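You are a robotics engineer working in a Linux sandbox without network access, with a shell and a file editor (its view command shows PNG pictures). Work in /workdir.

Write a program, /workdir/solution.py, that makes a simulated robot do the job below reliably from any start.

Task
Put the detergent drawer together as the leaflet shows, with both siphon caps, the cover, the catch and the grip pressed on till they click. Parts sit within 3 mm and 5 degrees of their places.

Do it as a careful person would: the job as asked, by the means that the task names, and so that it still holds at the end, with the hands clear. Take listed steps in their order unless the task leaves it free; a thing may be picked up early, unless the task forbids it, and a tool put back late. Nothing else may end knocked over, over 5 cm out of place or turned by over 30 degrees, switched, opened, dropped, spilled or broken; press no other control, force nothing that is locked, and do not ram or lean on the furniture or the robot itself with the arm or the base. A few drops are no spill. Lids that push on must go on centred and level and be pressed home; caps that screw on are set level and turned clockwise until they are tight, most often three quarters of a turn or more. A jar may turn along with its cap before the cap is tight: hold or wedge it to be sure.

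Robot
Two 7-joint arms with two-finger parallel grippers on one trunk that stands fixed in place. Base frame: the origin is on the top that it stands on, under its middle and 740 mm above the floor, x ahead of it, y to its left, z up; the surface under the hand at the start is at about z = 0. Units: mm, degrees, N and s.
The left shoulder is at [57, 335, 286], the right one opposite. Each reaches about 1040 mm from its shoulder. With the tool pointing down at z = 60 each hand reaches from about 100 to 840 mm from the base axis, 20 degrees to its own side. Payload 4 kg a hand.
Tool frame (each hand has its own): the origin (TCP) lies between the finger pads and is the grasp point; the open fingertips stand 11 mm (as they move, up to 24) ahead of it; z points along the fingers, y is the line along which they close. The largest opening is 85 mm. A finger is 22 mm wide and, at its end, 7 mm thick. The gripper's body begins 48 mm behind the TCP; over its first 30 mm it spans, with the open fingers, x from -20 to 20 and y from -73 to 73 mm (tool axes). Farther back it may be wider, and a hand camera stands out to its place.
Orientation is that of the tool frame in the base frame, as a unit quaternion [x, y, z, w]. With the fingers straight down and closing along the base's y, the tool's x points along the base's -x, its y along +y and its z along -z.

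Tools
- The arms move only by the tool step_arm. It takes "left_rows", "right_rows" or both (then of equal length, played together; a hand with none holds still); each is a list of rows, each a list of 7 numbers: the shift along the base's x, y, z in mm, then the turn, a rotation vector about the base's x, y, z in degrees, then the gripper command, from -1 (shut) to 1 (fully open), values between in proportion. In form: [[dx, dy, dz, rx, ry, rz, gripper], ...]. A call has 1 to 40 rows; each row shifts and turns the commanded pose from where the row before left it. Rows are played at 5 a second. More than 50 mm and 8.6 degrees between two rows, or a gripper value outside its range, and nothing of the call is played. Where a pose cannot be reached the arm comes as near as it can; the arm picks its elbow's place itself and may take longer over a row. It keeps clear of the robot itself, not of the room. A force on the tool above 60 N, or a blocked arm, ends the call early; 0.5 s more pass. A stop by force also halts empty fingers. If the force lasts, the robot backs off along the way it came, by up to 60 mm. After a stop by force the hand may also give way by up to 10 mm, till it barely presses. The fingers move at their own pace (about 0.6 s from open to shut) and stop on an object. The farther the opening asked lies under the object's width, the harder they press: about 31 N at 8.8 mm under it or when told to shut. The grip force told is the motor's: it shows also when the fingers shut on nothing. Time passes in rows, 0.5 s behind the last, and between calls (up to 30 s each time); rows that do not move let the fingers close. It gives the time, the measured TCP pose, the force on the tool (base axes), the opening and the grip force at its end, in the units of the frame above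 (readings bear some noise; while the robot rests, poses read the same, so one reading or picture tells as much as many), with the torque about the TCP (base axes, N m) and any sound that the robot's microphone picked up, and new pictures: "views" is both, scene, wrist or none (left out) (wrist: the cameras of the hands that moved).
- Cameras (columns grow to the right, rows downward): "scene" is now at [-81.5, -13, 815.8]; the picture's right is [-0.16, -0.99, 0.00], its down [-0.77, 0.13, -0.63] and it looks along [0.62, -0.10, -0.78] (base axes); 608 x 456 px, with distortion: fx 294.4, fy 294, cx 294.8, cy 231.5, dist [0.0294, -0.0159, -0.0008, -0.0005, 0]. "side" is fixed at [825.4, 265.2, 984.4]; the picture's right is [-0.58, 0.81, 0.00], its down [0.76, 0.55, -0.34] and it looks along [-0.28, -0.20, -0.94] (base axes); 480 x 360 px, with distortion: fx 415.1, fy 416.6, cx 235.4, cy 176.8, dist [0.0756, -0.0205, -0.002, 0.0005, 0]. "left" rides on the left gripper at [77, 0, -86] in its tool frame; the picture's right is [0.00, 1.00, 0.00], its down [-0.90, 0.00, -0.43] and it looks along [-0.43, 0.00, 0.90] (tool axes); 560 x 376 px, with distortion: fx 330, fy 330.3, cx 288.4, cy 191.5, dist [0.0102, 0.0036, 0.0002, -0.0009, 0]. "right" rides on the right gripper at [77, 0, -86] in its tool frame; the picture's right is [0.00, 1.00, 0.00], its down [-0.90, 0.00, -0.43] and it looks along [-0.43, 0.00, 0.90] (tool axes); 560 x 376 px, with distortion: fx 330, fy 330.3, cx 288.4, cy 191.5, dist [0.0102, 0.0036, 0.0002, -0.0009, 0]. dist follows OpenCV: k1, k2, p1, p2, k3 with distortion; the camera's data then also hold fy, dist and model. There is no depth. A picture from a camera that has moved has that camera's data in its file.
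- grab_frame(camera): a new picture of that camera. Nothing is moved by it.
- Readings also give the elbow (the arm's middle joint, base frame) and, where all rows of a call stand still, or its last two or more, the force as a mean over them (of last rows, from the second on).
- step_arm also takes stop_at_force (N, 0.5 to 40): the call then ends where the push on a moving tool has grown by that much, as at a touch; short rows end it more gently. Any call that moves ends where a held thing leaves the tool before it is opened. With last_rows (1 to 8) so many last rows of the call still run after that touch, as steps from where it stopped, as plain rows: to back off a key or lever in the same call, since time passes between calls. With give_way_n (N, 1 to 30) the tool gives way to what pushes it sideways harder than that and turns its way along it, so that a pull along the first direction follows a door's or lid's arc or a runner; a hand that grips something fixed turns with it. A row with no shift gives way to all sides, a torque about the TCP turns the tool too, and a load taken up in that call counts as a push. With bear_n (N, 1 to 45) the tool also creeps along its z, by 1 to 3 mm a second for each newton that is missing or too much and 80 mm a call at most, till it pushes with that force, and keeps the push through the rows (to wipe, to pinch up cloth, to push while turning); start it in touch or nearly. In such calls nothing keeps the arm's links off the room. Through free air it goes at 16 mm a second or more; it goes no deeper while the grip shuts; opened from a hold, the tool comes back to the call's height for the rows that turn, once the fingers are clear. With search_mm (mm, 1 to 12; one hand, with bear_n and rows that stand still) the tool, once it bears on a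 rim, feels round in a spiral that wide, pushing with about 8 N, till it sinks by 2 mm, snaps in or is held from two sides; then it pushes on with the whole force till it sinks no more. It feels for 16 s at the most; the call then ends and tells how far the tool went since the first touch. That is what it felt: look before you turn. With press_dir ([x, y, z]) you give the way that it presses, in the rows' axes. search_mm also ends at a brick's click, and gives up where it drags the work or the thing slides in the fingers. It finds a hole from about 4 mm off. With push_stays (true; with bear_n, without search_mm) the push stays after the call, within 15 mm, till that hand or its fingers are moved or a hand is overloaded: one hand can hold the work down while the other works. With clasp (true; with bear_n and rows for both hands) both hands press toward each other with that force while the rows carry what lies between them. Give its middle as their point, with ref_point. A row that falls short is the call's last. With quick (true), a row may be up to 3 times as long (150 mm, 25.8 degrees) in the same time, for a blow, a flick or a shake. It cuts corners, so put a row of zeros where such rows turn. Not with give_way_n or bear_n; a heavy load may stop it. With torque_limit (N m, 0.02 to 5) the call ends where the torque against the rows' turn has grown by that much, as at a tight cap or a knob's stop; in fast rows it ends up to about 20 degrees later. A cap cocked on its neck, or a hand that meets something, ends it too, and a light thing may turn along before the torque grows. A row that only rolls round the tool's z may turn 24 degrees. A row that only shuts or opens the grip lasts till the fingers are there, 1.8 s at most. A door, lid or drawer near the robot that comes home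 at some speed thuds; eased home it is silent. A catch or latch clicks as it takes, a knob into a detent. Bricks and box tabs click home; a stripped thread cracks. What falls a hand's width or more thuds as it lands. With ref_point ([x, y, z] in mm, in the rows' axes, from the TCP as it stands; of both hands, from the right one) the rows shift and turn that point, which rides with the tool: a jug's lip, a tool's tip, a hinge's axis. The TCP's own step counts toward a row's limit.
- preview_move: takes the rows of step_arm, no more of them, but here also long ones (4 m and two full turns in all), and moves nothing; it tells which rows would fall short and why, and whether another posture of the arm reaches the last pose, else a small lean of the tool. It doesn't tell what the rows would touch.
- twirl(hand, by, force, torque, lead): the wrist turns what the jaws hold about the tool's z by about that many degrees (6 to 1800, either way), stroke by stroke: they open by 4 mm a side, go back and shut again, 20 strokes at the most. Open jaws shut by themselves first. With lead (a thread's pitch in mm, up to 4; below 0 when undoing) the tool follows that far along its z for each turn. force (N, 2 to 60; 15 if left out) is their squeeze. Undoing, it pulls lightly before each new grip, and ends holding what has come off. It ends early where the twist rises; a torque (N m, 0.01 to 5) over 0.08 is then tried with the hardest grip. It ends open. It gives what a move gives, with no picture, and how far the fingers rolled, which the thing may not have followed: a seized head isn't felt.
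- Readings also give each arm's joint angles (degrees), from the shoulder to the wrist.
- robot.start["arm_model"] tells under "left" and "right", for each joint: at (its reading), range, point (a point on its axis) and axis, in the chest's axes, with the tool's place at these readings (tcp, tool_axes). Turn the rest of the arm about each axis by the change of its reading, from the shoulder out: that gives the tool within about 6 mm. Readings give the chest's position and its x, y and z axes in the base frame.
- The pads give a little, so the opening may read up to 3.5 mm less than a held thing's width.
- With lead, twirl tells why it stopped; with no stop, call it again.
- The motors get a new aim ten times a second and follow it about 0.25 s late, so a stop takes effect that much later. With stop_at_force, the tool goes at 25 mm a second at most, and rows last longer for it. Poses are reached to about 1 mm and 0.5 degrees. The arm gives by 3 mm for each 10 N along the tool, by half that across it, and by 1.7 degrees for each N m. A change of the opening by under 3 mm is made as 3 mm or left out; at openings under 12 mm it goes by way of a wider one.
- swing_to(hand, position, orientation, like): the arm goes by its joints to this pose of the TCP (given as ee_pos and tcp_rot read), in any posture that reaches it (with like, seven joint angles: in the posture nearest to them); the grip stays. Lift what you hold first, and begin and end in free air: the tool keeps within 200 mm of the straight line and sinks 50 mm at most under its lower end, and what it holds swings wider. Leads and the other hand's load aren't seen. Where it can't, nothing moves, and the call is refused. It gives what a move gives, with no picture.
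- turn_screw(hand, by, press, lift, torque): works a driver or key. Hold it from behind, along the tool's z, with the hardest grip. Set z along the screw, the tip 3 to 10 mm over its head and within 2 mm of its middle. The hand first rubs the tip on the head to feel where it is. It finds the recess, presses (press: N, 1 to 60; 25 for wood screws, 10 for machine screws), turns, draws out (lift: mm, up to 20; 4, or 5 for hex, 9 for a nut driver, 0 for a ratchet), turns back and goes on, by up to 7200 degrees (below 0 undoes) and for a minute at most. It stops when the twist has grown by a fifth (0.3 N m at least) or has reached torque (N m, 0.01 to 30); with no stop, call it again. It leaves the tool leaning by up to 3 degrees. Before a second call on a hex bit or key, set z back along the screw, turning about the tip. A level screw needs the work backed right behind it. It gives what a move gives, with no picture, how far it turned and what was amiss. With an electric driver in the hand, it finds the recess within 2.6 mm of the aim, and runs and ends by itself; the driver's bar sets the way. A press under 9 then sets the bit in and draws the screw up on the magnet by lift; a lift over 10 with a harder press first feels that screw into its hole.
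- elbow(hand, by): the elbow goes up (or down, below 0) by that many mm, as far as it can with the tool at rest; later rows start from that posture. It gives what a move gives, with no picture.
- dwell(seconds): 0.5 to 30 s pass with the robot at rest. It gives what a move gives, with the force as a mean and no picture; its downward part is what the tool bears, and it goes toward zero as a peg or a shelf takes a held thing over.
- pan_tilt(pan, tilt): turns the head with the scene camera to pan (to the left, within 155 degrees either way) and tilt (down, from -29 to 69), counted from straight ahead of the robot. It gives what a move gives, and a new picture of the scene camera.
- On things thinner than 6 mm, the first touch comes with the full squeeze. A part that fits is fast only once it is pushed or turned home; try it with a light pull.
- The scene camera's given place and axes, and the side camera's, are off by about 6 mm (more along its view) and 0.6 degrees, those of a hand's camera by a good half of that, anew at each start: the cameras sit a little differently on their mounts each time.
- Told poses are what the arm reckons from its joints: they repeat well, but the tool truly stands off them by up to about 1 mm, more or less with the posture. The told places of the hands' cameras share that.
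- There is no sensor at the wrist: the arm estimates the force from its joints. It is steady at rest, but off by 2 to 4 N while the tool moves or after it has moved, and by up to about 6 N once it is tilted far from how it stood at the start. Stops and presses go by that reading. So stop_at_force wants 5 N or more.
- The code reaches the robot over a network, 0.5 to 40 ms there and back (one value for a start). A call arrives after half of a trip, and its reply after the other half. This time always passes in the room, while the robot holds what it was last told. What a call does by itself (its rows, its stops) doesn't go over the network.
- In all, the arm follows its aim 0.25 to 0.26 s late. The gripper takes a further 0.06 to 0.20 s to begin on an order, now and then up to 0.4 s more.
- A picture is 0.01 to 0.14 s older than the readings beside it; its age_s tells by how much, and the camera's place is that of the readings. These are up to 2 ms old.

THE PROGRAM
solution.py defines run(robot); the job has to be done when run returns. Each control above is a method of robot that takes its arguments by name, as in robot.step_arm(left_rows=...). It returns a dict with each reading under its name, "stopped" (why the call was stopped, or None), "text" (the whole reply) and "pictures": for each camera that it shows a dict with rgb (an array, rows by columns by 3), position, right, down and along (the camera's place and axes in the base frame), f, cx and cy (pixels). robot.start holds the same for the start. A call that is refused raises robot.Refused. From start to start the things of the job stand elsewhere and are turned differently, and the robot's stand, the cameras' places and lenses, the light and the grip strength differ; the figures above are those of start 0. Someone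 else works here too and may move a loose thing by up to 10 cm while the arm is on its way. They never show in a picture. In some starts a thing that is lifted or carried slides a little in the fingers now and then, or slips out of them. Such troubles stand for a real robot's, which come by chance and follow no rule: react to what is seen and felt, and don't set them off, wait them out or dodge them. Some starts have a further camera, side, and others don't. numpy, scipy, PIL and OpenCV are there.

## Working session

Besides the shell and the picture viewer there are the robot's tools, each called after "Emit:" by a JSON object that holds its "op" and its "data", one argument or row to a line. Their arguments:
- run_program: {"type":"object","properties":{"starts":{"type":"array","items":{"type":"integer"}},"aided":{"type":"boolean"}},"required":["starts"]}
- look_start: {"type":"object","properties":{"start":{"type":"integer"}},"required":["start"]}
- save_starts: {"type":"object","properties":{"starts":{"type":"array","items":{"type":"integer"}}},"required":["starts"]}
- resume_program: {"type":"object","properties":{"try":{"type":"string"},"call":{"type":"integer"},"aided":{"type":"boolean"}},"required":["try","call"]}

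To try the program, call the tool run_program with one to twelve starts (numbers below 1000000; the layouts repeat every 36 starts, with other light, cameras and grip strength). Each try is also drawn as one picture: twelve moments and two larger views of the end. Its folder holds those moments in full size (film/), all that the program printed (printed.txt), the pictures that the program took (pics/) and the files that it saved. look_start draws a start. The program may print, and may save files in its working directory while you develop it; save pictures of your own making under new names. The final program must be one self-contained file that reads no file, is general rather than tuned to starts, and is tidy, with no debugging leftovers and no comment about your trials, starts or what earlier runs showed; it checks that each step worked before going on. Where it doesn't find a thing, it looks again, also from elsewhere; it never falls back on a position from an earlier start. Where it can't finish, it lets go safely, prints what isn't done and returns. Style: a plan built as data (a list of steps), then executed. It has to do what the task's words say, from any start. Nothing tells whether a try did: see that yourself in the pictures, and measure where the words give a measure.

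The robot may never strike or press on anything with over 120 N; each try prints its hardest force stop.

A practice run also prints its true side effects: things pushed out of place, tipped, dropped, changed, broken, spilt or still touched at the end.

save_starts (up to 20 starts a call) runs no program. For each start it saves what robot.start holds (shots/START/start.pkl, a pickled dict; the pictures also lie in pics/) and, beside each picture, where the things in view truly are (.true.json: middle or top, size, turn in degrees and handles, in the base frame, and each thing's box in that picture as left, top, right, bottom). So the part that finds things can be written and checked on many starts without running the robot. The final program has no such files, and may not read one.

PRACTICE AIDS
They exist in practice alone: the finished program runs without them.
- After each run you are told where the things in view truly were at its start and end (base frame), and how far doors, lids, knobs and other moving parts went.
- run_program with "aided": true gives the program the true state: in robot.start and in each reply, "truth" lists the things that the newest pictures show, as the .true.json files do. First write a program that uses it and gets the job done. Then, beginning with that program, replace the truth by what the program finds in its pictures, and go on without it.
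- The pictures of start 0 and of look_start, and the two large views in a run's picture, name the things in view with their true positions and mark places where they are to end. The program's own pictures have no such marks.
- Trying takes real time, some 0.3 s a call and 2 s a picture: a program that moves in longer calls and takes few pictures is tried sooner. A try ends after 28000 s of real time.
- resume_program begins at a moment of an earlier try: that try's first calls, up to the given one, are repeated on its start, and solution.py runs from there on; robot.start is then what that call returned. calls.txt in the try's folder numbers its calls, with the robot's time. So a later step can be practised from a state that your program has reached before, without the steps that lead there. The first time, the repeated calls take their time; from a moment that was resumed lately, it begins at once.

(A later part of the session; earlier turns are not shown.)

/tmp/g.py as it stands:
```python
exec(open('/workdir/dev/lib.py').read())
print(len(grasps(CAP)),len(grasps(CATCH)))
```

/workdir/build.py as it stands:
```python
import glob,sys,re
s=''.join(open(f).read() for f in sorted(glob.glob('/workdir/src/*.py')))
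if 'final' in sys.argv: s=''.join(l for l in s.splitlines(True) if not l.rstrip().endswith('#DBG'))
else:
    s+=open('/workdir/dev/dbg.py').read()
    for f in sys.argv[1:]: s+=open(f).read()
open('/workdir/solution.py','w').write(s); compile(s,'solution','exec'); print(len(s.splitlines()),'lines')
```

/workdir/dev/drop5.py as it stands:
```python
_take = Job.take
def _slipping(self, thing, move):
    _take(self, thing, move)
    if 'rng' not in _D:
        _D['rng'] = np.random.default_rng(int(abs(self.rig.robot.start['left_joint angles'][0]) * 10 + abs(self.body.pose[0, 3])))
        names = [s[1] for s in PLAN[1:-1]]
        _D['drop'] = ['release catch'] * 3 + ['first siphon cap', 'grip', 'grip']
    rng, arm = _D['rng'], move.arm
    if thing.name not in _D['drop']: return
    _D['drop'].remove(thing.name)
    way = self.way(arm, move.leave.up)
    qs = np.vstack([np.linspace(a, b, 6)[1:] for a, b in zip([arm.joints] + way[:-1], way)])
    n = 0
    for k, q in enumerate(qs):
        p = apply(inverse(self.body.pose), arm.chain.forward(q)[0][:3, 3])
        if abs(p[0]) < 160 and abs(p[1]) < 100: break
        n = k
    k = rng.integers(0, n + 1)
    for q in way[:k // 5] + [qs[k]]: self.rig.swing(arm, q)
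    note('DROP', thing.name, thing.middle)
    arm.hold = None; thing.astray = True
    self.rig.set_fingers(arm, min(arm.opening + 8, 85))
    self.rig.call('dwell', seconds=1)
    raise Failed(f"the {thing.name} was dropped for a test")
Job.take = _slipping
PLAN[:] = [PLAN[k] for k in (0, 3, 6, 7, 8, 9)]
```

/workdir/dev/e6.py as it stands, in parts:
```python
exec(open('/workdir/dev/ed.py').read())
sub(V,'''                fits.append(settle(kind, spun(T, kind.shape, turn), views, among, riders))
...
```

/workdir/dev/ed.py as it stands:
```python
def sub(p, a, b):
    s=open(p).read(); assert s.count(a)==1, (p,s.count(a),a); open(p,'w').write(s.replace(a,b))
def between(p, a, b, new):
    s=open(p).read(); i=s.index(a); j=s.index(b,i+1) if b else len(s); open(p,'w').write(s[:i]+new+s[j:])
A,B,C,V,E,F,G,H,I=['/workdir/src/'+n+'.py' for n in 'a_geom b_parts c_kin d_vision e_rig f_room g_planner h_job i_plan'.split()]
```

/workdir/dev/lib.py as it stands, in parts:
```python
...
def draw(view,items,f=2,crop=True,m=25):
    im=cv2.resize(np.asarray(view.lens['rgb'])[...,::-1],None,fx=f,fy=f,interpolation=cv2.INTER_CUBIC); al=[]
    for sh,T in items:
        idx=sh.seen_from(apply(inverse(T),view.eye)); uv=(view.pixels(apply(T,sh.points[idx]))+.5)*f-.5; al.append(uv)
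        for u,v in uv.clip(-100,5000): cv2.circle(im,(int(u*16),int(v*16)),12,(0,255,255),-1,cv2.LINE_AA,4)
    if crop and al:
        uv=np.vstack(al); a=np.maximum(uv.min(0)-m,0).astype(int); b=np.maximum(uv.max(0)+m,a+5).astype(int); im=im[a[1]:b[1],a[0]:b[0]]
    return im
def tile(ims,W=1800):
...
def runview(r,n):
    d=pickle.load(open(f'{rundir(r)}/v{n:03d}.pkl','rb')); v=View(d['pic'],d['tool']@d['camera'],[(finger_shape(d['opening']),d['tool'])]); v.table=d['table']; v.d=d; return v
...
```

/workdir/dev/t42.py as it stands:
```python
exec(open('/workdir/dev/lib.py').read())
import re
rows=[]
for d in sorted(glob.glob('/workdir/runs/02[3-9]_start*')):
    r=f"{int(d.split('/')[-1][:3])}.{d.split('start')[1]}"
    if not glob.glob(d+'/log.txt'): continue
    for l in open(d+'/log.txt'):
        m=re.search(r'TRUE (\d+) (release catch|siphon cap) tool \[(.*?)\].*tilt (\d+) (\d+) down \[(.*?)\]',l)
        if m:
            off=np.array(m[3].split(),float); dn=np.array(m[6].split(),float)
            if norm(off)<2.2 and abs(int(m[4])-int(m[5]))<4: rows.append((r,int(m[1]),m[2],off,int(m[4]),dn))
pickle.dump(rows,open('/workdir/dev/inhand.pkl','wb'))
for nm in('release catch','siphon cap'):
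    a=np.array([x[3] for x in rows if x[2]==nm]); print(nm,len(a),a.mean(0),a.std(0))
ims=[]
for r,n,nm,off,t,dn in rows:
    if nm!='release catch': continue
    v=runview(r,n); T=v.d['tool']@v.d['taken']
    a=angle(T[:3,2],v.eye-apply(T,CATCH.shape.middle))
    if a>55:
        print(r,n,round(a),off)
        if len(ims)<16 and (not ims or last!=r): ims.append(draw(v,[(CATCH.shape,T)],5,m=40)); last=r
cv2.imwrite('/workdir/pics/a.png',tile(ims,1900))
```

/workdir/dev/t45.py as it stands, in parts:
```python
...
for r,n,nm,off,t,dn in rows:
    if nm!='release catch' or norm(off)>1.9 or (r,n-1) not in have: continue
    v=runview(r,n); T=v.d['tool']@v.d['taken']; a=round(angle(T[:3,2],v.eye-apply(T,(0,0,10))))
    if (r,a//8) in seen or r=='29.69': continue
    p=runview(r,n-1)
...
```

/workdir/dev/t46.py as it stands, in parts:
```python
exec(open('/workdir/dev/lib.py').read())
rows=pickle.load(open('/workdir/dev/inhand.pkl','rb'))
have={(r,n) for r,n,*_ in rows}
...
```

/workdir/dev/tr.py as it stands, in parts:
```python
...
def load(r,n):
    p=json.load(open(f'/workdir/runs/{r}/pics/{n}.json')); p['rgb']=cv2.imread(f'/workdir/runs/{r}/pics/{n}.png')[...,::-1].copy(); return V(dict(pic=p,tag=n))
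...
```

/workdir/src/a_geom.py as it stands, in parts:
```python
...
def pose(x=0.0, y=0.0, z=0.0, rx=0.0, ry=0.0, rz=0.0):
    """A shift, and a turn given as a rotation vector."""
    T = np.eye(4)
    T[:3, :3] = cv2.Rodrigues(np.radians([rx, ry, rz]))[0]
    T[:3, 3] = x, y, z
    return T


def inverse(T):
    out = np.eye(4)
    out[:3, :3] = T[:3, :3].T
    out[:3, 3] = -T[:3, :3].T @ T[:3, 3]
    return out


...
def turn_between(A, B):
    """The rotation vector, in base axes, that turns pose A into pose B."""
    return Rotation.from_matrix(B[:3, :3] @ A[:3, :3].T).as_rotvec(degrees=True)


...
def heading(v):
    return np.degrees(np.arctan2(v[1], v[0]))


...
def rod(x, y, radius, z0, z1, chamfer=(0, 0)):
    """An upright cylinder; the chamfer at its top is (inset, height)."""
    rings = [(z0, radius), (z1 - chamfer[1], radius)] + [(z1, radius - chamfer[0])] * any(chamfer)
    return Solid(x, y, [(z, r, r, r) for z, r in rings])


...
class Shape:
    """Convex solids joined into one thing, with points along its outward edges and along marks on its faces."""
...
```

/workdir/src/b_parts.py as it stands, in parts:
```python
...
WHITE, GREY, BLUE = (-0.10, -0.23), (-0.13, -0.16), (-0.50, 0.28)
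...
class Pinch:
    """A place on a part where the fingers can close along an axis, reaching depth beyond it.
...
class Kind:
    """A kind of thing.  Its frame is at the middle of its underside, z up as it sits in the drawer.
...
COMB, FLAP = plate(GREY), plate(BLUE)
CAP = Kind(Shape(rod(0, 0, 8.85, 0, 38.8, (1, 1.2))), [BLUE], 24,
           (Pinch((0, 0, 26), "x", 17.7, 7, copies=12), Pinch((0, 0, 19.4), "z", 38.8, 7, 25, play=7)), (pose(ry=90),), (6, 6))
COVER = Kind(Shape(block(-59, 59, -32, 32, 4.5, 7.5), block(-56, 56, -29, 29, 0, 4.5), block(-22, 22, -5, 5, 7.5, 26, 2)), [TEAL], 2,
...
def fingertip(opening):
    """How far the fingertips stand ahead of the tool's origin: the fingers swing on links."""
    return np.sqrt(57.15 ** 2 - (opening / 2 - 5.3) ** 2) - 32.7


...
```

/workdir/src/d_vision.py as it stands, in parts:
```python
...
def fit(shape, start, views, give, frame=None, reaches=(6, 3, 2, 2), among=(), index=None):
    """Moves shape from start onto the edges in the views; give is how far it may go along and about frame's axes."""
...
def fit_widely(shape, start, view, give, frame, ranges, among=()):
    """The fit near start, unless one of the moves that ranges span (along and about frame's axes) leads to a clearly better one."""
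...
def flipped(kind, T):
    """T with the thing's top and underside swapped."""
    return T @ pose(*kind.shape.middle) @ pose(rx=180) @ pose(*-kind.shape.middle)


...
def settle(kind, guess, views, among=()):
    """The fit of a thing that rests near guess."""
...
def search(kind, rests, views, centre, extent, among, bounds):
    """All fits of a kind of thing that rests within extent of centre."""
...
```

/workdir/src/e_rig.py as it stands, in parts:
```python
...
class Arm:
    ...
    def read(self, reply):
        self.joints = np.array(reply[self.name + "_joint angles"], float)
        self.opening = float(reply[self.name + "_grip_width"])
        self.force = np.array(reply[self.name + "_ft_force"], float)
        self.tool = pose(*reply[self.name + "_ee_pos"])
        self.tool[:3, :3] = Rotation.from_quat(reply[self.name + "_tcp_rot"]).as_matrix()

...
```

```bash
cd /workdir && cat > dev/t50.py <<'E'
exec(open('/workdir/dev/lib.py').read())
def note(*a): pass
import re,collections
st=collections.defaultdict(list); S=[]
for d in sorted(glob.glob('/workdir/runs/02[6-8]_start*')):
    r=f"{int(d.split('/')[-1][:3])}.{d.split('start')[1]}"; cur=None
    L=open(d+'/log.txt').read().split('\n'); th=dict(pickle.load(open(d+'/room.pkl','rb'))[1]); done=set()
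    for i,l in enumerate(L):
        if m:=re.search(r'MOVE (.*?) (left|right)',l): cur=m[1].split()[-1]
        if m:=re.search(r'in hand (\S+) \S+ \S+ \[(.*?)\]',l): st[cur].append([float(m[1]),*map(float,m[2].split())])
        if (m:=re.search(r'sight (\w+ siphon cap)',l)) and m[1] not in done:
            done.add(m[1]); S.append((r,int(re.search(r'view (\d+)',' '.join(L[i:i+3]))[1]),th[m[1]]))
for k,a in st.items(): a=np.array(a); print(k,len(a),'median',np.median(a,0),'p10',np.percentile(a,10,0),'p90',np.percentile(a,90,0))
S=[(runview(r,n),T) for r,n,T in S[-36:]]
for p in ((9,0,39,1.2,2),(8.85,0,38.8,1,1.2),(8.95,0,38.8,1,1.3)):
    K=Kind(Shape(rod(0,0,p[0],p[1],p[2],p[3:])),[BLUE],24)
    s=np.array([max(settle(K,U,[v]).support for U in (T,flipped(K,T))) for v,T in S]); s=s[s>0]; print(p,s.mean().round(2),np.sort(s)[:6])
E
python dev/t50.py
```

```text
comb 62 median [ 0.81 -0.12 -0.02  0.08] p10 [ 0.72 -0.8  -0.05 -0.6 ] p90 [0.92 0.39 0.04 0.71]
flap 60 median [ 0.85 -0.04  0.   -0.01] p10 [ 0.77 -0.32 -0.05 -0.61] p90 [0.94 1.15 0.05 5.34]
cap 165 median [ 0.89  0.02 -0.01  0.25] p10 [ 0.77 -0.42 -0.11 -0.57] p90 [0.97 0.54 0.07 1.12]
cover 58 median [ 0.81 -0.08 -0.01  0.07] p10 [ 0.75 -0.44 -0.06 -0.25] p90 [0.91 0.12 0.04 0.42]
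catch 61 median [ 0.9  -0.93  0.    1.63] p10 [ 0.72 -1.23 -0.03  0.43] p90 [0.96 0.09 0.04 1.96]
panel 64 median [ 0.88 -0.11  0.    0.81] p10 [ 0.8  -0.38 -0.09  0.39] p90 [0.92 0.49 0.06 6.21]
grip 59 median [ 0.89 -0.42  0.    0.98] p10 [ 0.79 -1.   -0.06  0.12] p90 [ 0.95 -0.17  0.05  1.95]
(9, 0, 39, 1.2, 2) 0.96 [0.88 0.9  0.91 0.91 0.93 0.93]
(8.85, 0, 38.8, 1, 1.2) 0.95 [0.79 0.87 0.87 0.89 0.9  0.9 ]
(8.95, 0, 38.8, 1, 1.3) 0.97 [0.9  0.91 0.92 0.93 0.94 0.94]
```

```bash
cd /workdir && sed -e "s/(release catch|siphon cap)/(drawer grip)/; s/inhand.pkl/inhand_g.pkl/; s/for nm in('release catch','siphon cap')/for nm in('drawer grip',)/" dev/t42.py | sed '/^ims=/,$d' > /tmp/t42g.py && python /tmp/t42g.py && sed -e "s/nm!='release catch'/nm!='drawer grip'/; s/inhand.pkl/inhand_g.pkl/; s/ or r=='29.69'//; s/Shape(rod(0,0,p\[0\],p\[1\],p\[2\],p\[3:\]))/Shape(block(-p[0],p[0],-p[1],p[1],p[2],p[3]))/" dev/t45.py | sed "s/^V.sort/V=V[-45:]; V.sort/" > dev/t51.py
export OMP_NUM_THREADS=1; (python dev/t46.py "[(8.95,0,38.8,1,1.3),(8.9,0,38.7,1,1.2)]" > /tmp/c1.txt 2>&1 & python dev/t51.py "[(10,40,0,16),(10,40,0,15),(9.8,39.8,0,15.5),(10,40,1,16),(9.9,39.7,0,15.2)]" > /tmp/c2.txt 2>&1; wait); cat /tmp/c1.txt /tmp/c2.txt
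```

```text
drawer grip 139 [-0.05 -0.07 -0.31] [0.48 0.43 0.46]
[20, 21, 21, 23, 25, 26, 31, 32, 32, 32, 33, 34, 35, 48, 48, 48, 48, 49, 49, 49, 49, 54, 55, 55, 56, 58, 59, 64, 65, 65, 65, 65, 66, 66, 66, 66, 66, 67, 69, 73, 74, 79, 79, 79, 80, 81, 83, 84, 139, 145]
(8.95, 0, 38.8, 1, 1.3)
  support 0.93 min 0.80  ray mean 0.20  across rms 0.74 max 4.3  ray: -0 0 -0 0 0 -1 -0 -0 -1 -0 -0 -1 0 1 -0 0 0 0 0 0 -0 -0 -0 -0 0 -0 0 -0 0 0 0 -0 -1 -0 0 0 1 1 0 5 1 0 2 0 0 0 0 0 0 -0
(8.9, 0, 38.7, 1, 1.2)
  support 0.94 min 0.79  ray mean -0.14  across rms 0.37 max 0.9  ray: -0 -0 -0 0 0 -1 -0 -0 -1 -0 -0 -1 0 1 -0 -0 0 -0 0 0 -0 -1 -1 0 -0 -1 -0 -1 -0 0 -0 -1 -1 -1 -0 0 1 0 0 -0 1 0 1 -0 -0 -0 0 0 -0 -0
[15, 24, 28, 31, 32, 35, 35, 36, 36, 36, 36, 36, 36, 36, 36, 37, 37, 37, 37, 37, 37, 37, 37, 37, 37, 38, 38, 38, 38, 43, 44, 47, 50, 54, 57, 67, 75, 99, 105, 114, 130, 131]
(10, 40, 0, 16)
  support 0.90 min 0.72  ray mean 1.01  across rms 0.64 max 1.4  ray: 1 0 1 1 0 1 1 1 1 1 2 1 2 2 1 0 1 2 2 1 2 2 1 0 0 1 1 0 1 2 1 1 2 1 0 1 0 0 0 0 1 1
(10, 40, 0, 15)
  support 0.86 min 0.68  ray mean -0.34  across rms 1.09 max 4.0  ray: 0 -1 0 0 0 0 0 0 0 -0 2 -0 0 0 -0 -1 0 -0 0 -1 -0 1 0 -1 -0 -0 -0 -0 0 1 0 -0 0 0 -2 -0 -4 -1 -4 -3 -0 -1
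(9.8, 39.8, 0, 15.5)
  support 0.92 min 0.79  ray mean -0.34  across rms 0.35 max 1.1  ray: -1 -1 -0 0 -0 -0 0 -0 -0 -0 0 -0 0 0 -0 -1 -0 -0 0 -1 -0 0 -0 -1 -1 -0 -0 -1 -0 -0 -0 -0 0 -0 -0 -0 -1 -1 -1 -1 -0 -1
(10, 40, 1, 16)
  support 0.86 min 0.69  ray mean 0.25  across rms 0.72 max 3.5  ray: 0 -0 1 1 0 1 1 1 1 1 0 1 1 2 0 0 0 1 1 -0 0 1 0 0 0 0 0 0 1 1 0 0 1 0 -0 -1 1 -1 -4 -2 -0 -2
(9.9, 39.7, 0, 15.2)
  support 0.90 min 0.72  ray mean -0.53  across rms 0.85 max 3.8  ray: -0 -1 0 -0 -0 -0 0 -0 -0 0 -0 -1 -0 0 -0 -1 -0 -0 0 -0 -0 0 -1 -1 -1 -0 -0 -0 -0 -0 -1 -1 0 -0 -1 -2 1 -1 -4 -3 -0 -1
```

```bash
cd /workdir && python - <<'E'
exec(open('/workdir/dev/ed.py').read())
sub(B,"rod(0, 0, 8.85, 0, 38.8, (1, 1.2))","rod(0, 0, 8.9, 0, 38.7, (1, 1.2))")
sub(B,'''Pinch((0, 0, 26), "x", 17.7, 7, copies=12), Pinch((0, 0, 19.4), "z", 38.8, 7, 25, play=7)''','''Pinch((0, 0, 26), "x", 17.8, 7, copies=12), Pinch((0, 0, 19.35), "z", 38.7, 7, 25, play=7)''')
E
python /tmp/g.py; python build.py dev/drop5.py; cp -r src bak/src_12; cat dev/lg.sh
```

```text
14496 14400
2063 lines
#!/bin/bash
# usage: lg.sh RUN [brief]
for d in /workdir/runs/$(printf %03d ${1%%.*})_start$( [[ $1 == *.* ]] && echo ${1#*.} || echo '*'); do echo "== $(basename $d)"
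if [ "$2" = all ]; then cut -c1-220 $d/log.txt
elif [ "$2" = mid ]; then grep -v "(view\|detect" $d/log.txt | cut -c1-200
else grep -A12 Traceback $d/log.txt | cut -c1-200; grep "TROUBLE\|searched\|borne\|refused\|no way\|>>\|END" $d/log.txt | grep -v "None snap\|it sank and" | cut -c1-200; echo "snaps: $(grep -c 'snap' $d/log.txt) moves: $(grep -c MOVE $d/log.txt)"; fi; done
```

Emit:
{"op": "run_program", "data": {
  "starts": [67,68,70,69,10,71],
  "aided": true
}}

```text
start 67: the program ran to its end; ended at 927 s after 461 calls; force stops 0; side effects: none; picture: runs/030_start67/film.png
truly, at the start (base frame, mm): detergent drawer body middle [575.0, 181.0, 26.0], turned 85.0 degrees; liquid flap middle [771.0, -5.0, 38.0], turned 166.0 degrees; powder comb middle [820.0, -17.0, 38.0], turned 166.0 degrees; drawer front panel middle [369.0, 22.0, 40.0], turned -168.0 degrees; siphon cap middle [715.0, 88.0, 9.0], turned 151.0 degrees; siphon cap middle [670.0, 5.0, 9.0], turned 109.0 degrees; softener cover middle [564.0, -107.0, 13.0], turned 164.0 degrees; release catch middle [479.0, -29.0, 10.0], turned 167.0 degrees; drawer grip middle [433.0, -145.0, 8.0], turned -32.0 degrees; detergent drawer leaflet middle [495.0, -332.0, 133.0], turned 173.0 degrees
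truly, at the end (base frame, mm): detergent drawer body middle [577.0, 180.0, 26.0], turned 85.0 degrees; liquid flap middle [771.0, -5.0, 38.0], turned 166.0 degrees; powder comb middle [820.0, -17.0, 38.0], turned 166.0 degrees; drawer front panel middle [589.0, 308.0, 41.0], turned 85.0 degrees; siphon cap middle [715.0, 88.0, 9.0], turned 151.0 degrees; siphon cap middle [537.0, 92.0, 24.0], turned -21.0 degrees; softener cover middle [565.0, -108.0, 13.0], turned 164.0 degrees; release catch middle [551.0, 239.0, 50.0], turned 10.0 degrees; drawer grip middle [589.0, 312.0, 79.0], turned 85.0 degrees

start 68: the program ran to its end; ended at 685 s after 370 calls; force stops 0; side effects: none; picture: runs/030_start68/film.png
truly, at the start (base frame, mm): detergent drawer body middle [394.0, 138.0, 26.0], turned 72.0 degrees; liquid flap middle [640.0, -4.0, 38.0], turned -162.0 degrees; powder comb middle [688.0, 12.0, 38.0], turned -162.0 degrees; drawer front panel middle [170.0, 59.0, 40.0], turned 24.0 degrees; siphon cap middle [666.0, -184.0, 9.0], turned 153.0 degrees; siphon cap middle [637.0, -97.0, 9.0], turned -61.0 degrees; softener cover middle [313.0, -88.0, 13.0], turned -177.0 degrees; release catch middle [255.0, 1.0, 10.0], turned 167.0 degrees; drawer grip middle [198.0, -81.0, 8.0], turned 168.0 degrees; detergent drawer leaflet middle [342.0, -339.0, 133.0], turned -174.0 degrees; slotted drying stand middle [664.0, 4.0, 9.0], turned -162.0 degrees
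truly, at the end (base frame, mm): detergent drawer body middle [395.0, 143.0, 26.0], turned 72.0 degrees; liquid flap middle [640.0, -4.0, 38.0], turned -162.0 degrees; powder comb middle [688.0, 12.0, 38.0], turned -162.0 degrees; drawer front panel middle [434.0, 265.0, 41.0], turned 72.0 degrees; siphon cap middle [666.0, -184.0, 9.0], turned 153.0 degrees; siphon cap middle [337.0, 65.0, 24.0], turned -109.0 degrees; softener cover middle [313.0, -88.0, 13.0], turned -177.0 degrees; release catch middle [382.0, 206.0, 50.0], turned 158.0 degrees; drawer grip middle [436.0, 269.0, 79.0], turned -108.0 degrees

start 70: the program crashed; ended at 413 s after 200 calls; force stops 0; side effects: sd catch is still touched; picture: runs/030_start70/film.png
truly, at the start (base frame, mm): detergent drawer body middle [270.0, 505.0, 26.0], turned -99.0 degrees; liquid flap middle [453.0, 608.0, 38.0], turned -162.0 degrees; powder comb middle [501.0, 624.0, 38.0], turned -162.0 degrees; drawer front panel middle [281.0, 299.0, 40.0], turned 137.0 degrees; siphon cap middle [638.0, 540.0, 9.0], turned 167.0 degrees; siphon cap middle [525.0, 423.0, 9.0], turned 93.0 degrees; softener cover middle [417.0, 314.0, 13.0], turned 30.0 degrees; release catch middle [372.0, 182.0, 10.0], turned 121.0 degrees; drawer grip middle [285.0, 188.0, 8.0], turned 166.0 degrees; detergent drawer leaflet middle [568.0, 168.0, 133.0], turned -140.0 degrees; slotted drying stand middle [477.0, 616.0, 9.0], turned -162.0 degrees; medium bamboo cane middle [611.0, 683.0, 17.0], turned -135.0 degrees; thick bamboo cane middle [642.0, 714.0, 19.0], turned -135.0 degrees
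truly, at the end (base frame, mm): detergent drawer body middle [272.0, 506.0, 26.0], turned -100.0 degrees; liquid flap middle [453.0, 608.0, 38.0], turned -162.0 degrees; powder comb middle [501.0, 624.0, 38.0], turned -162.0 degrees; drawer front panel middle [281.0, 299.0, 40.0], turned 137.0 degrees; siphon cap middle [638.0, 540.0, 9.0], turned 167.0 degrees; siphon cap middle [318.0, 592.0, 24.0], turned 155.0 degrees; softener cover middle [417.0, 314.0, 13.0], turned 30.0 degrees; release catch middle [44.0, 140.0, 85.0], turned 59.0 degrees; drawer grip middle [285.0, 188.0, 8.0], turned 166.0 degrees; pickling weight middle [-226.0, 99.0, 9.0], turned -135.0 degrees; pickle follower middle [-233.0, 7.0, 15.0], turned -135.0 degrees
Traceback (most recent call last):
  File "solution.py", line 2035, in run
    try: _run(Spy(robot))
         ~~~~^^^^^^^^^^^^
  File "solution.py", line 1986, in run
    skill(job, *arguments)
    ~~~~~^^^^^^^^^^^^^^^^^
  File "solution.py", line 1932, in mount
    height = self.carry(thing, seat)
  File "solution.py", line 1893, in carry
    self.take(thing, move)
    ~~~~~~~~~^^^^^^^^^^^^^
  File "solution.py", line 2049, in _slipping
    qs = np.vstack([np.linspace(a, b, 6)[1:] for a, b in zip([arm.joints] + way[:-1], way)])
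                                                                            ~~~^^^^^
TypeError: 'NoneType' object is not subscriptable

start 69: the program ran to its end; ended at 630 s after 315 calls; force stops 0; side effects: none; picture: runs/030_start69/film.png
truly, at the start (base frame, mm): detergent drawer body middle [522.0, 154.0, 26.0], turned -135.0 degrees; liquid flap middle [795.0, 72.0, 38.0], turned -157.0 degrees; powder comb middle [841.0, 92.0, 38.0], turned -157.0 degrees; drawer front panel middle [344.0, 132.0, 40.0], turned -11.0 degrees; siphon cap middle [450.0, -146.0, 9.0], turned -52.0 degrees; siphon cap middle [666.0, -114.0, 9.0], turned -136.0 degrees; softener cover middle [537.0, -58.0, 13.0], turned -160.0 degrees; release catch middle [505.0, -150.0, 10.0], turned -107.0 degrees; drawer grip middle [367.0, -94.0, 8.0], turned -151.0 degrees; detergent drawer leaflet middle [470.0, -302.0, 133.0], turned 175.0 degrees
truly, at the end (base frame, mm): detergent drawer body middle [521.0, 148.0, 26.0], turned -135.0 degrees; liquid flap middle [795.0, 72.0, 38.0], turned -157.0 degrees; powder comb middle [841.0, 92.0, 38.0], turned -157.0 degrees; drawer front panel middle [430.0, 58.0, 41.0], turned -135.0 degrees; siphon cap middle [608.0, 190.0, 24.0], turned -153.0 degrees; siphon cap middle [666.0, -114.0, 9.0], turned -136.0 degrees; softener cover middle [536.0, -58.0, 13.0], turned -160.0 degrees; release catch middle [503.0, 86.0, 50.0], turned 74.0 degrees; drawer grip middle [427.0, 54.0, 79.0], turned -135.0 degrees

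start 10: the program ran to its end; ended at 547 s after 292 calls; force stops 0; side effects: none; picture: runs/030_start10/film.png
truly, at the start (base frame, mm): detergent drawer body middle [432.0, 160.0, 26.0], turned 11.0 degrees; liquid flap middle [660.0, 11.0, 38.0], turned -161.0 degrees; powder comb middle [708.0, 27.0, 38.0], turned -161.0 degrees; drawer front panel middle [258.0, -20.0, 40.0], turned 9.0 degrees; siphon cap middle [537.0, -48.0, 9.0], turned -174.0 degrees; siphon cap middle [534.0, 32.0, 9.0], turned 103.0 degrees; softener cover middle [419.0, -21.0, 13.0], turned -164.0 degrees; release catch middle [602.0, 207.0, 10.0], turned -4.0 degrees; drawer grip middle [130.0, 17.0, 8.0], turned 35.0 degrees; detergent drawer leaflet middle [471.0, -293.0, 133.0], turned -176.0 degrees; slotted drying stand middle [684.0, 19.0, 9.0], turned -161.0 degrees
truly, at the end (base frame, mm): detergent drawer body middle [433.0, 161.0, 26.0], turned 11.0 degrees; liquid flap middle [660.0, 11.0, 38.0], turned -161.0 degrees; powder comb middle [708.0, 27.0, 38.0], turned -161.0 degrees; drawer front panel middle [558.0, 184.0, 41.0], turned 11.0 degrees; siphon cap middle [537.0, -48.0, 9.0], turned -174.0 degrees; siphon cap middle [336.0, 175.0, 24.0], turned 16.0 degrees; softener cover middle [419.0, -21.0, 13.0], turned -164.0 degrees; release catch middle [482.0, 202.0, 50.0], turned -147.0 degrees; drawer grip middle [563.0, 185.0, 79.0], turned -169.0 degrees

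start 71: the program ran to its end; ended at 774 s after 404 calls; force stops 0; side effects: none; picture: runs/030_start71/film.png
truly, at the start (base frame, mm): detergent drawer body middle [392.0, 148.0, 26.0], turned -133.0 degrees; liquid flap middle [629.0, -33.0, 38.0], turned 162.0 degrees; powder comb middle [677.0, -48.0, 38.0], turned 162.0 degrees; drawer front panel middle [166.0, 135.0, 40.0], turned 178.0 degrees; siphon cap middle [662.0, -187.0, 9.0], turned 152.0 degrees; siphon cap middle [647.0, 111.0, 9.0], turned 147.0 degrees; softener cover middle [317.0, -124.0, 13.0], turned -169.0 degrees; release catch middle [560.0, 64.0, 10.0], turned -12.0 degrees; drawer grip middle [181.0, 0.0, 8.0], turned -157.0 degrees; detergent drawer leaflet middle [391.0, -329.0, 133.0], turned -169.0 degrees; slotted drying stand middle [653.0, -41.0, 9.0], turned 162.0 degrees
truly, at the end (base frame, mm): detergent drawer body middle [395.0, 147.0, 26.0], turned -132.0 degrees; liquid flap middle [629.0, -33.0, 38.0], turned 162.0 degrees; powder comb middle [677.0, -48.0, 38.0], turned 162.0 degrees; drawer front panel middle [310.0, 51.0, 41.0], turned -132.0 degrees; siphon cap middle [662.0, -187.0, 9.0], turned 152.0 degrees; siphon cap middle [480.0, 194.0, 24.0], turned 59.0 degrees; softener cover middle [317.0, -124.0, 13.0], turned -169.0 degrees; release catch middle [381.0, 84.0, 50.0], turned 124.0 degrees; drawer grip middle [307.0, 48.0, 79.0], turned -132.0 degrees
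```

```bash
cd /workdir && dev/lg.sh 30 | grep -v "dropped for a test" | cut -c1-160 | head -70; dev/lg.sh 30.70 mid | tail -32 | head -18
```

```text
== 030_start10
[289 540s]   >> step_arm stopped in row 16 (right hand): the force on the tool changed by as much as was asked; the commanded pose now lies on the row's line, a
[292 547s] END cpu 104.69 pics 51
snaps: 3 moves: 10
== 030_start67
[151 332s]   >> step_arm None thud
[159 343s] TROUBLE the release catch lies otherwise than planned
[172 376s] TROUBLE the release catch was not gripped
[218 486s] TROUBLE the release catch lies otherwise than planned
[232 535s]   >> swing_to stopped (right hand): the held thing left the tool; the commanded pose is now the measured one None
[232 535s] TROUBLE the release catch has left the fingers
[317 690s]   >> swing_to stopped (left hand): the held thing left the tool; the commanded pose is now the measured one None
[317 690s] TROUBLE the front panel has left the fingers
[336 729s]   >> swing_to stopped (left hand): the held thing left the tool; the commanded pose is now the measured one None
[336 729s] TROUBLE the front panel has left the fingers
[461 927s] END cpu 260.77 pics 78
snaps: 3 moves: 19
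== 030_start68
[180 355s] TROUBLE the release catch lies otherwise than planned
[266 518s] searched [-1.25  2.91 -2.41] [0.4 0.8 0.6] 2
[366 675s]   >> step_arm stopped in row 13 (left hand): the force on the tool changed by as much as was asked; the commanded pose now lies on the row's line, as
[370 685s] END cpu 147.32 pics 66
snaps: 3 moves: 12
== 030_start69
[87 205s] searched [-2.22  4.38 19.19] [-4.5 -2.2  8.6] 0
[99 233s] searched [-2.86 -6.29 -2.15] [-0.9  1.3  1.5] 0
[134 288s] TROUBLE the release catch lies otherwise than planned
[195 430s] searched [ 0.54 -0.18  1.3 ] [1.9 2.5 5.4] 1
[247 519s]   >> step_arm None thud
[315 630s] END cpu 139.83 pics 55
snaps: 3 moves: 11
== 030_start70
[200 413s] Traceback (most recent call last):
  File "solution.py", line 2035, in run
    try: _run(Spy(robot))
         ~~~~^^^^^^^^^^^^
  File "solution.py", line 1986, in run
    skill(job, *arguments)
    ~~~~~^^^^^^^^^^^^^^^^^
  File "solution.py", line 1932, in mount
    height = self.carry(thing, seat)
  File "solution.py", line 1893, in carry
    self.take(thing, move)
    ~~~~~~~~~^^^^^^^^^^^^^
  File "solution.py", line 2049, in _slipping
[84 203s] searched [ 1.33 -1.48  6.59] [0.  3.5 7.3] 0
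[111 251s]   >> step_arm None thud
[155 324s] TROUBLE the release catch lies otherwise than planned
[177 370s]   >> step_arm None thud
[181 375s] no way [ 56.5  47.2 -48.2  65.4  22.4 100.7 101.5] [ 80.07  54.54 -40.    85.66  46.32  73.38  12.48]
[181 375s] no way [ 56.5  47.2 -48.2  65.4  22.4 100.7 101.5] [142.67  55.94  40.    97.61   5.65  47.22 -22.04]
[181 375s] no way [ 56.5  47.2 -48.2  65.4  22.4 100.7 101.5] [ 83.28  53.69 -40.    79.92  43.58  78.26  14.31]
[200 413s] no way [ 74.9  33.3   4.7 113.4 -54.1  40.2 -57.9] [ 136.12   77.22   63.21   74.82  -10.14   86.22 -112.69]
[200 413s] END cpu 99.67 pics 41
snaps: 1 moves: 6
== 030_start71
[43 114s] refused [ 37.5  41.9  34.3 111.2  75.5 -32.1 -69.6] [ 39.23  38.79  23.06 109.01  83.45  -7.56 -34.7 ]
[45 118s] refused [ 41.1  39.2  25.7 109.2  82.3  -8.9 -34.5] [ 41.06  40.02  11.81 107.73  91.39  16.99   0.21]
[80 192s] searched [1.44 0.23 2.15] [0.2 0.5 8.8] 0
[144 314s] TROUBLE the release catch is not where it was
[196 416s] TROUBLE the release catch is not where it was
[402 774s] END cpu 136.41 pics 70
snaps: 3 moves: 13
[176 369s] DROP release catch [133.4  104.39 177.76]
[177 370s]   >> step_arm None thud
[178 372s] TROUBLE the release catch was dropped for a test
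[181 375s] no way [ 56.5  47.2 -48.2  65.4  22.4 100.7 101.5] [ 80.07  54.54 -40.    85.66  46.32  73.38  12.48]
[181 375s] no way [ 56.5  47.2 -48.2  65.4  22.4 100.7 101.5] [142.67  55.94  40.    97.61   5.65  47.22 -22.04]
[181 375s] no way [ 56.5  47.2 -48.2  65.4  22.4 100.7 101.5] [ 83.28  53.69 -40.    79.92  43.58  78.26  14.31]
[186 391s] sight release catch 0.8 202 [-0.44 -0.24 -0.14] [-0.02 -0.02 -0.11]
[186 391s] hole 0.02
[186 391s] MOVE release catch right 30 60 23.7 37.7 False False [123.74  88.39   0.  ]
[192 405s] sight release catch 0.78 159 [-0.07  0.19 -0.14] [-0.03 -0.04  0.48]
[192 405s] hole -0.01
[196 410s] gripped 23.2 23.7 [-0.78 -0.54 -0.46] [ 2.1 -1.3  1.2]
[200 413s]    TRUE 40 release catch tool [-0.1  -0.1   0.13] world [-0.08  0.17 -0.07] tilt 90 90 down [ 0.5  -0.    0.87]
[200 413s] no way [ 74.9  33.3   4.7 113.4 -54.1  40.2 -57.9] [ 136.12   77.22   63.21   74.82  -10.14   86.22 -112.69]
[200 413s] Traceback (most recent call last):
  File "solution.py", line 2035, in run
    try: _run(Spy(robot))
         ~~~~^^^^^^^^^^^^
```

```bash
cd /workdir && dev/lg.sh 30.69 mid | sed -n '/DROP first/,/MOVE release/p' | cut -c1-175; echo; dev/lg.sh 30.70 mid | sed -n '/DROP first/,/MOVE release/p' | tail -16 | cut -c1-175
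```

```text
[45 117s] DROP first siphon cap [ 448.96 -129.2    84.12]
[47 120s] TROUBLE the first siphon cap was dropped for a test
[55 134s] sight first siphon cap 0.91 289 [-0.04 -0.41  0.13] [ 0.01  0.2  -1.12]
[55 134s] hole 0.52
[55 134s] MOVE first siphon cap left 52 37 17.8 31.8 False True [609.39 197.4    3.6 ]
[62 156s] sight first siphon cap 0.94 197 [-0.93  0.65  0.13] [-0.   -0.03  1.04]
[66 160s] gripped 17.2 17.8 [0.28 0.38 0.26] [ 0.6 -1.6  1.2]
[70 164s]    TRUE 15 siphon cap tool [0.97 0.38 1.51] world [ 1.76 -0.51 -0.14] tilt 91 90 down [-0.8  -0.    0.61]
[78 176s]    TRUE 16 siphon cap tool [ 1.24 -0.19  1.6 ] world [-0.12  0.15 -2.02] tilt 1 0 down [0.61 0.   0.79]
[78 176s] in hand 0.92 164 17.2 [ 2.21 -0.25  0.81] [ 0.26 -2.72 -0.13]
[78 176s] measure 0.92 0.89 2634 [-0.39 -1.35  0.15] [-0.01  0.14  0.01] -0.26
[78 176s] off 1.02
[81 180s]    TRUE 17 siphon cap tool [0.47 0.3  1.76] world [-0.22 -0.65 -1.71] tilt 3 3 down [ 0.57 -0.    0.82]
[81 180s] in hand 0.84 173 17.2 [-4.83 -0.18 11.47] [ 0.19  9.01 -0.04]
[81 180s] measure 0.91 0.87 2868 [-0.17  0.01  0.05] [-0.06  0.02 -0.02] -0.21
[81 180s] off 4.42
[84 183s]    TRUE 18 siphon cap tool [1.51 0.15 1.57] world [ 0.04 -0.18 -2.18] tilt 9 9 down [ 0.73 -0.    0.69]
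[84 183s] in hand 0.83 172 17.2 [-4.87 -0.21 11.72] [ 0.24  8.98 -0.06]
[84 183s] measure 0.9 0.87 2426 [-0.23 -0.13  0.29] [-0.   -0.03 -0.1 ] 0.08
[84 183s] off 0.64
[86 188s] pushed [-0.12 -0.02 27.59] [0.8 1.4 1. ] 0 None
[87 205s] searched [-2.22  4.38 19.19] [-4.5 -2.2  8.6] 0
[90 208s]    TRUE 19 siphon cap tool [-4.32  0.17  3.04] world [-3.43 -3.88  1.08] tilt 32 9 down [ 0.73 -0.    0.68]
[90 208s] in hand 0.62 219 17.6 [-4.99 -0.09 14.38] [ 0.14  9.   -0.06]
[90 208s] measure 0.91 0.9 2340 [-5.95 -3.76 -0.19] [0.04 0.02 1.01] -0.11
[90 208s] off 6.21
[93 211s]    TRUE 20 siphon cap tool [-4.4   0.63  3.84] world [-3.57 -4.64  0.52] tilt 32 9 down [ 0.72 -0.    0.69]
[93 211s] in hand 0.9 174 17.6 [-5.48  0.01  8.84] [ -0.04 -11.93   0.04]
[93 211s] measure 0.88 0.86 2543 [0.14 0.   0.09] [-0.03 -0.07  0.02] -0.02
[93 211s] off 7.93
[96 216s]    TRUE 21 siphon cap tool [-4.89  0.43  3.68] world [-3.87 -4.62 -1.18] tilt 11 12 down [0.44 0.   0.9 ]
[96 216s] in hand 0.91 174 17.6 [-5.4  -0.07  8.75] [  0.06 -11.92   0.02]
[96 216s] measure 0.92 0.88 2626 [-0.25  0.16 -0.2 ] [ 0.01  0.06 -0.01] -0.21
[96 216s] off 0.68
[98 221s] pushed [-0.46 -0.29 26.55] [-0.4  0.3  0.9] 0 None
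[99 233s]   >> step_arm stopped in row 8 (left hand): it sank and bears again, or is held from two sides; the commanded pose is now the measured one None
[99 233s] searched [-2.86 -6.29 -2.15] [-0.9  1.3  1.5] 0
[105 240s] measure 0.96 0.95 1850 [ 1.78 -0.67  0.15] [-0.14 -0.25 -0.36] -0.07
[108 247s] touched [-0.55  0.01  1.55] [1.3 0.7 1.9] 0
[109 249s] pressed 18 [ 0.75 -0.29  1.05] [-3.6  1.8 17.3] 0
[110 252s] pressed 27 [ 0.95 -0.39  0.85] [-7.2  2.6 27.1] 0
[111 254s]   >> step_arm None snap
[111 254s] pressed 36 [ 0.95 -0.59 -0.05] [-9.9  4.3 36.8] 1
[112 255s] MOVE release catch left 0 0 23.7 37.7 False True [500.23  86.95  40.12]

[72 165s]    TRUE 16 siphon cap tool [-0.39  0.09  0.57] world [-0.06  0.15 -0.68] tilt 89 90 down [-0.71 -0.    0.71]
[78 176s]    TRUE 17 siphon cap tool [-0.64 -0.31  0.2 ] world [-0.41 -0.54  0.31] tilt 1 0 down [0.71 0.   0.71]
[78 176s] in hand 0.97 164 17.1 [-0.16 -0.02  0.06] [ 0.   -0.18  0.  ]
[78 176s] measure 0.87 0.86 2476 [-0.24  0.27 -0.05] [ 0.09  0.1  -0.04] -0.62
[78 176s] off 0.44
[81 180s]    TRUE 18 siphon cap tool [-0.76 -0.35  0.18] world [-0.46 -0.6   0.41] tilt 0 1 down [0.7  0.   0.71]
[81 180s] in hand 0.92 162 17.1 [-0.19 -0.12  0.07] [ 0.11 -0.18 -0.08]
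[81 180s] measure 0.83 0.8 2552 [-0.12 -0.47  0.11] [-0.11 -0.11 -0.05] -0.51
[81 180s] off 0.38
[83 184s] pushed [ 0.43  0.52 31.19] [ 0.6 -0.2 -0.8] 0 None
[84 203s] searched [ 1.33 -1.48  6.59] [0.  3.5 7.3] 0
[90 212s] measure 0.91 0.85 1691 [ 1.73  1.59 -0.15] [ 0.21 -0.08 -0.31] -0.66
[93 219s] touched [0.51 0.58 1.51] [0.2 2.5 1.5] 0
[94 221s]   >> step_arm None snap
[94 221s] pressed 18 [0.51 0.78 0.21] [-2.8  0.  17.5] 1
[95 223s] MOVE release catch left 7 7 23.7 37.7 False True [292.74 445.51  39.16]
```

```bash
cd /workdir && cat > dev/t52.py <<'E'
exec(open('/workdir/dev/lib.py').read())
ims=[]
for r,n in (('30.69',16),('30.69',17),('30.69',18)):
    v=runview(r,n); d=v.d; p=runview(r,n-1); v.earlier=[p.image]
    T=d['tool']@d['held']; T0=d['tool']@d['taken']
    pinch=np.array([0,0,fingertip(d['opening'])-8]); downs=(heading(-runview(r,15).d['tool'][2,[2,0]]),heading(-d['tool'][2,[2,0]]))
    aside = round(1 + 12 * np.sin(np.radians(np.ptp(downs) / 2)))
    slides = range(-aside, aside + 1), [0], np.arange(-3, 21.1, 1.5), [0], np.arange(-21, 21.1, 1.5), [0]
    F=d['tool']@pose(*pinch,ry=np.mean(downs)); g=(0.25, 0.1, 0.6, 0.15, 0.3, 0.15)
    for sh in (Shape(rod(0,0,9,0,39,(1.2,2))),CAP.shape):
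        f=fit_widely(sh,T0,v,g,F,slides); f0=fit(sh,T0,[v],g,F,(3,2,2))
        ch=inverse(pose(*pinch))@inverse(d['tool'])@f.pose@inverse(d['taken'])@pose(*pinch)
        print(n,'near %.2f %.2f'%(f0.support,f0.evidence/f0.length),'wide %.2f %.2f'%(f.support,f.evidence/f.length),ch[:3,3],turn_between(np.eye(4),ch))
    ims+= [draw(v,[(sh,T0)],5,m=50),draw(v,[(sh,f.pose)],5,m=50)]
cv2.imwrite('/workdir/pics/a.png',tile(ims,2100))
E
python dev/t52.py
```

```text
16 near 0.38 0.32 wide 0.91 0.86 [ 0.61 -0.2   2.21] [ 0.23  0.92 -0.13]
16 near 0.41 0.36 wide 0.92 0.86 [ 2.2  -0.25  0.83] [ 0.26 -2.73 -0.13]
17 near 0.60 0.49 wide 0.91 0.84 [-2.14 -0.24  6.21] [ 0.29  5.8  -0.12]
17 near 0.53 0.48 wide 0.84 0.83 [-4.85 -0.18 11.49] [ 0.19  9.03 -0.04]
18 near 0.56 0.44 wide 0.86 0.84 [ 0.19 -0.23  2.86] [ 0.28  1.28 -0.14]
18 near 0.60 0.53 wide 0.84 0.82 [-5.59 -0.15 11.6 ] [ 0.16 11.99 -0.03]
```

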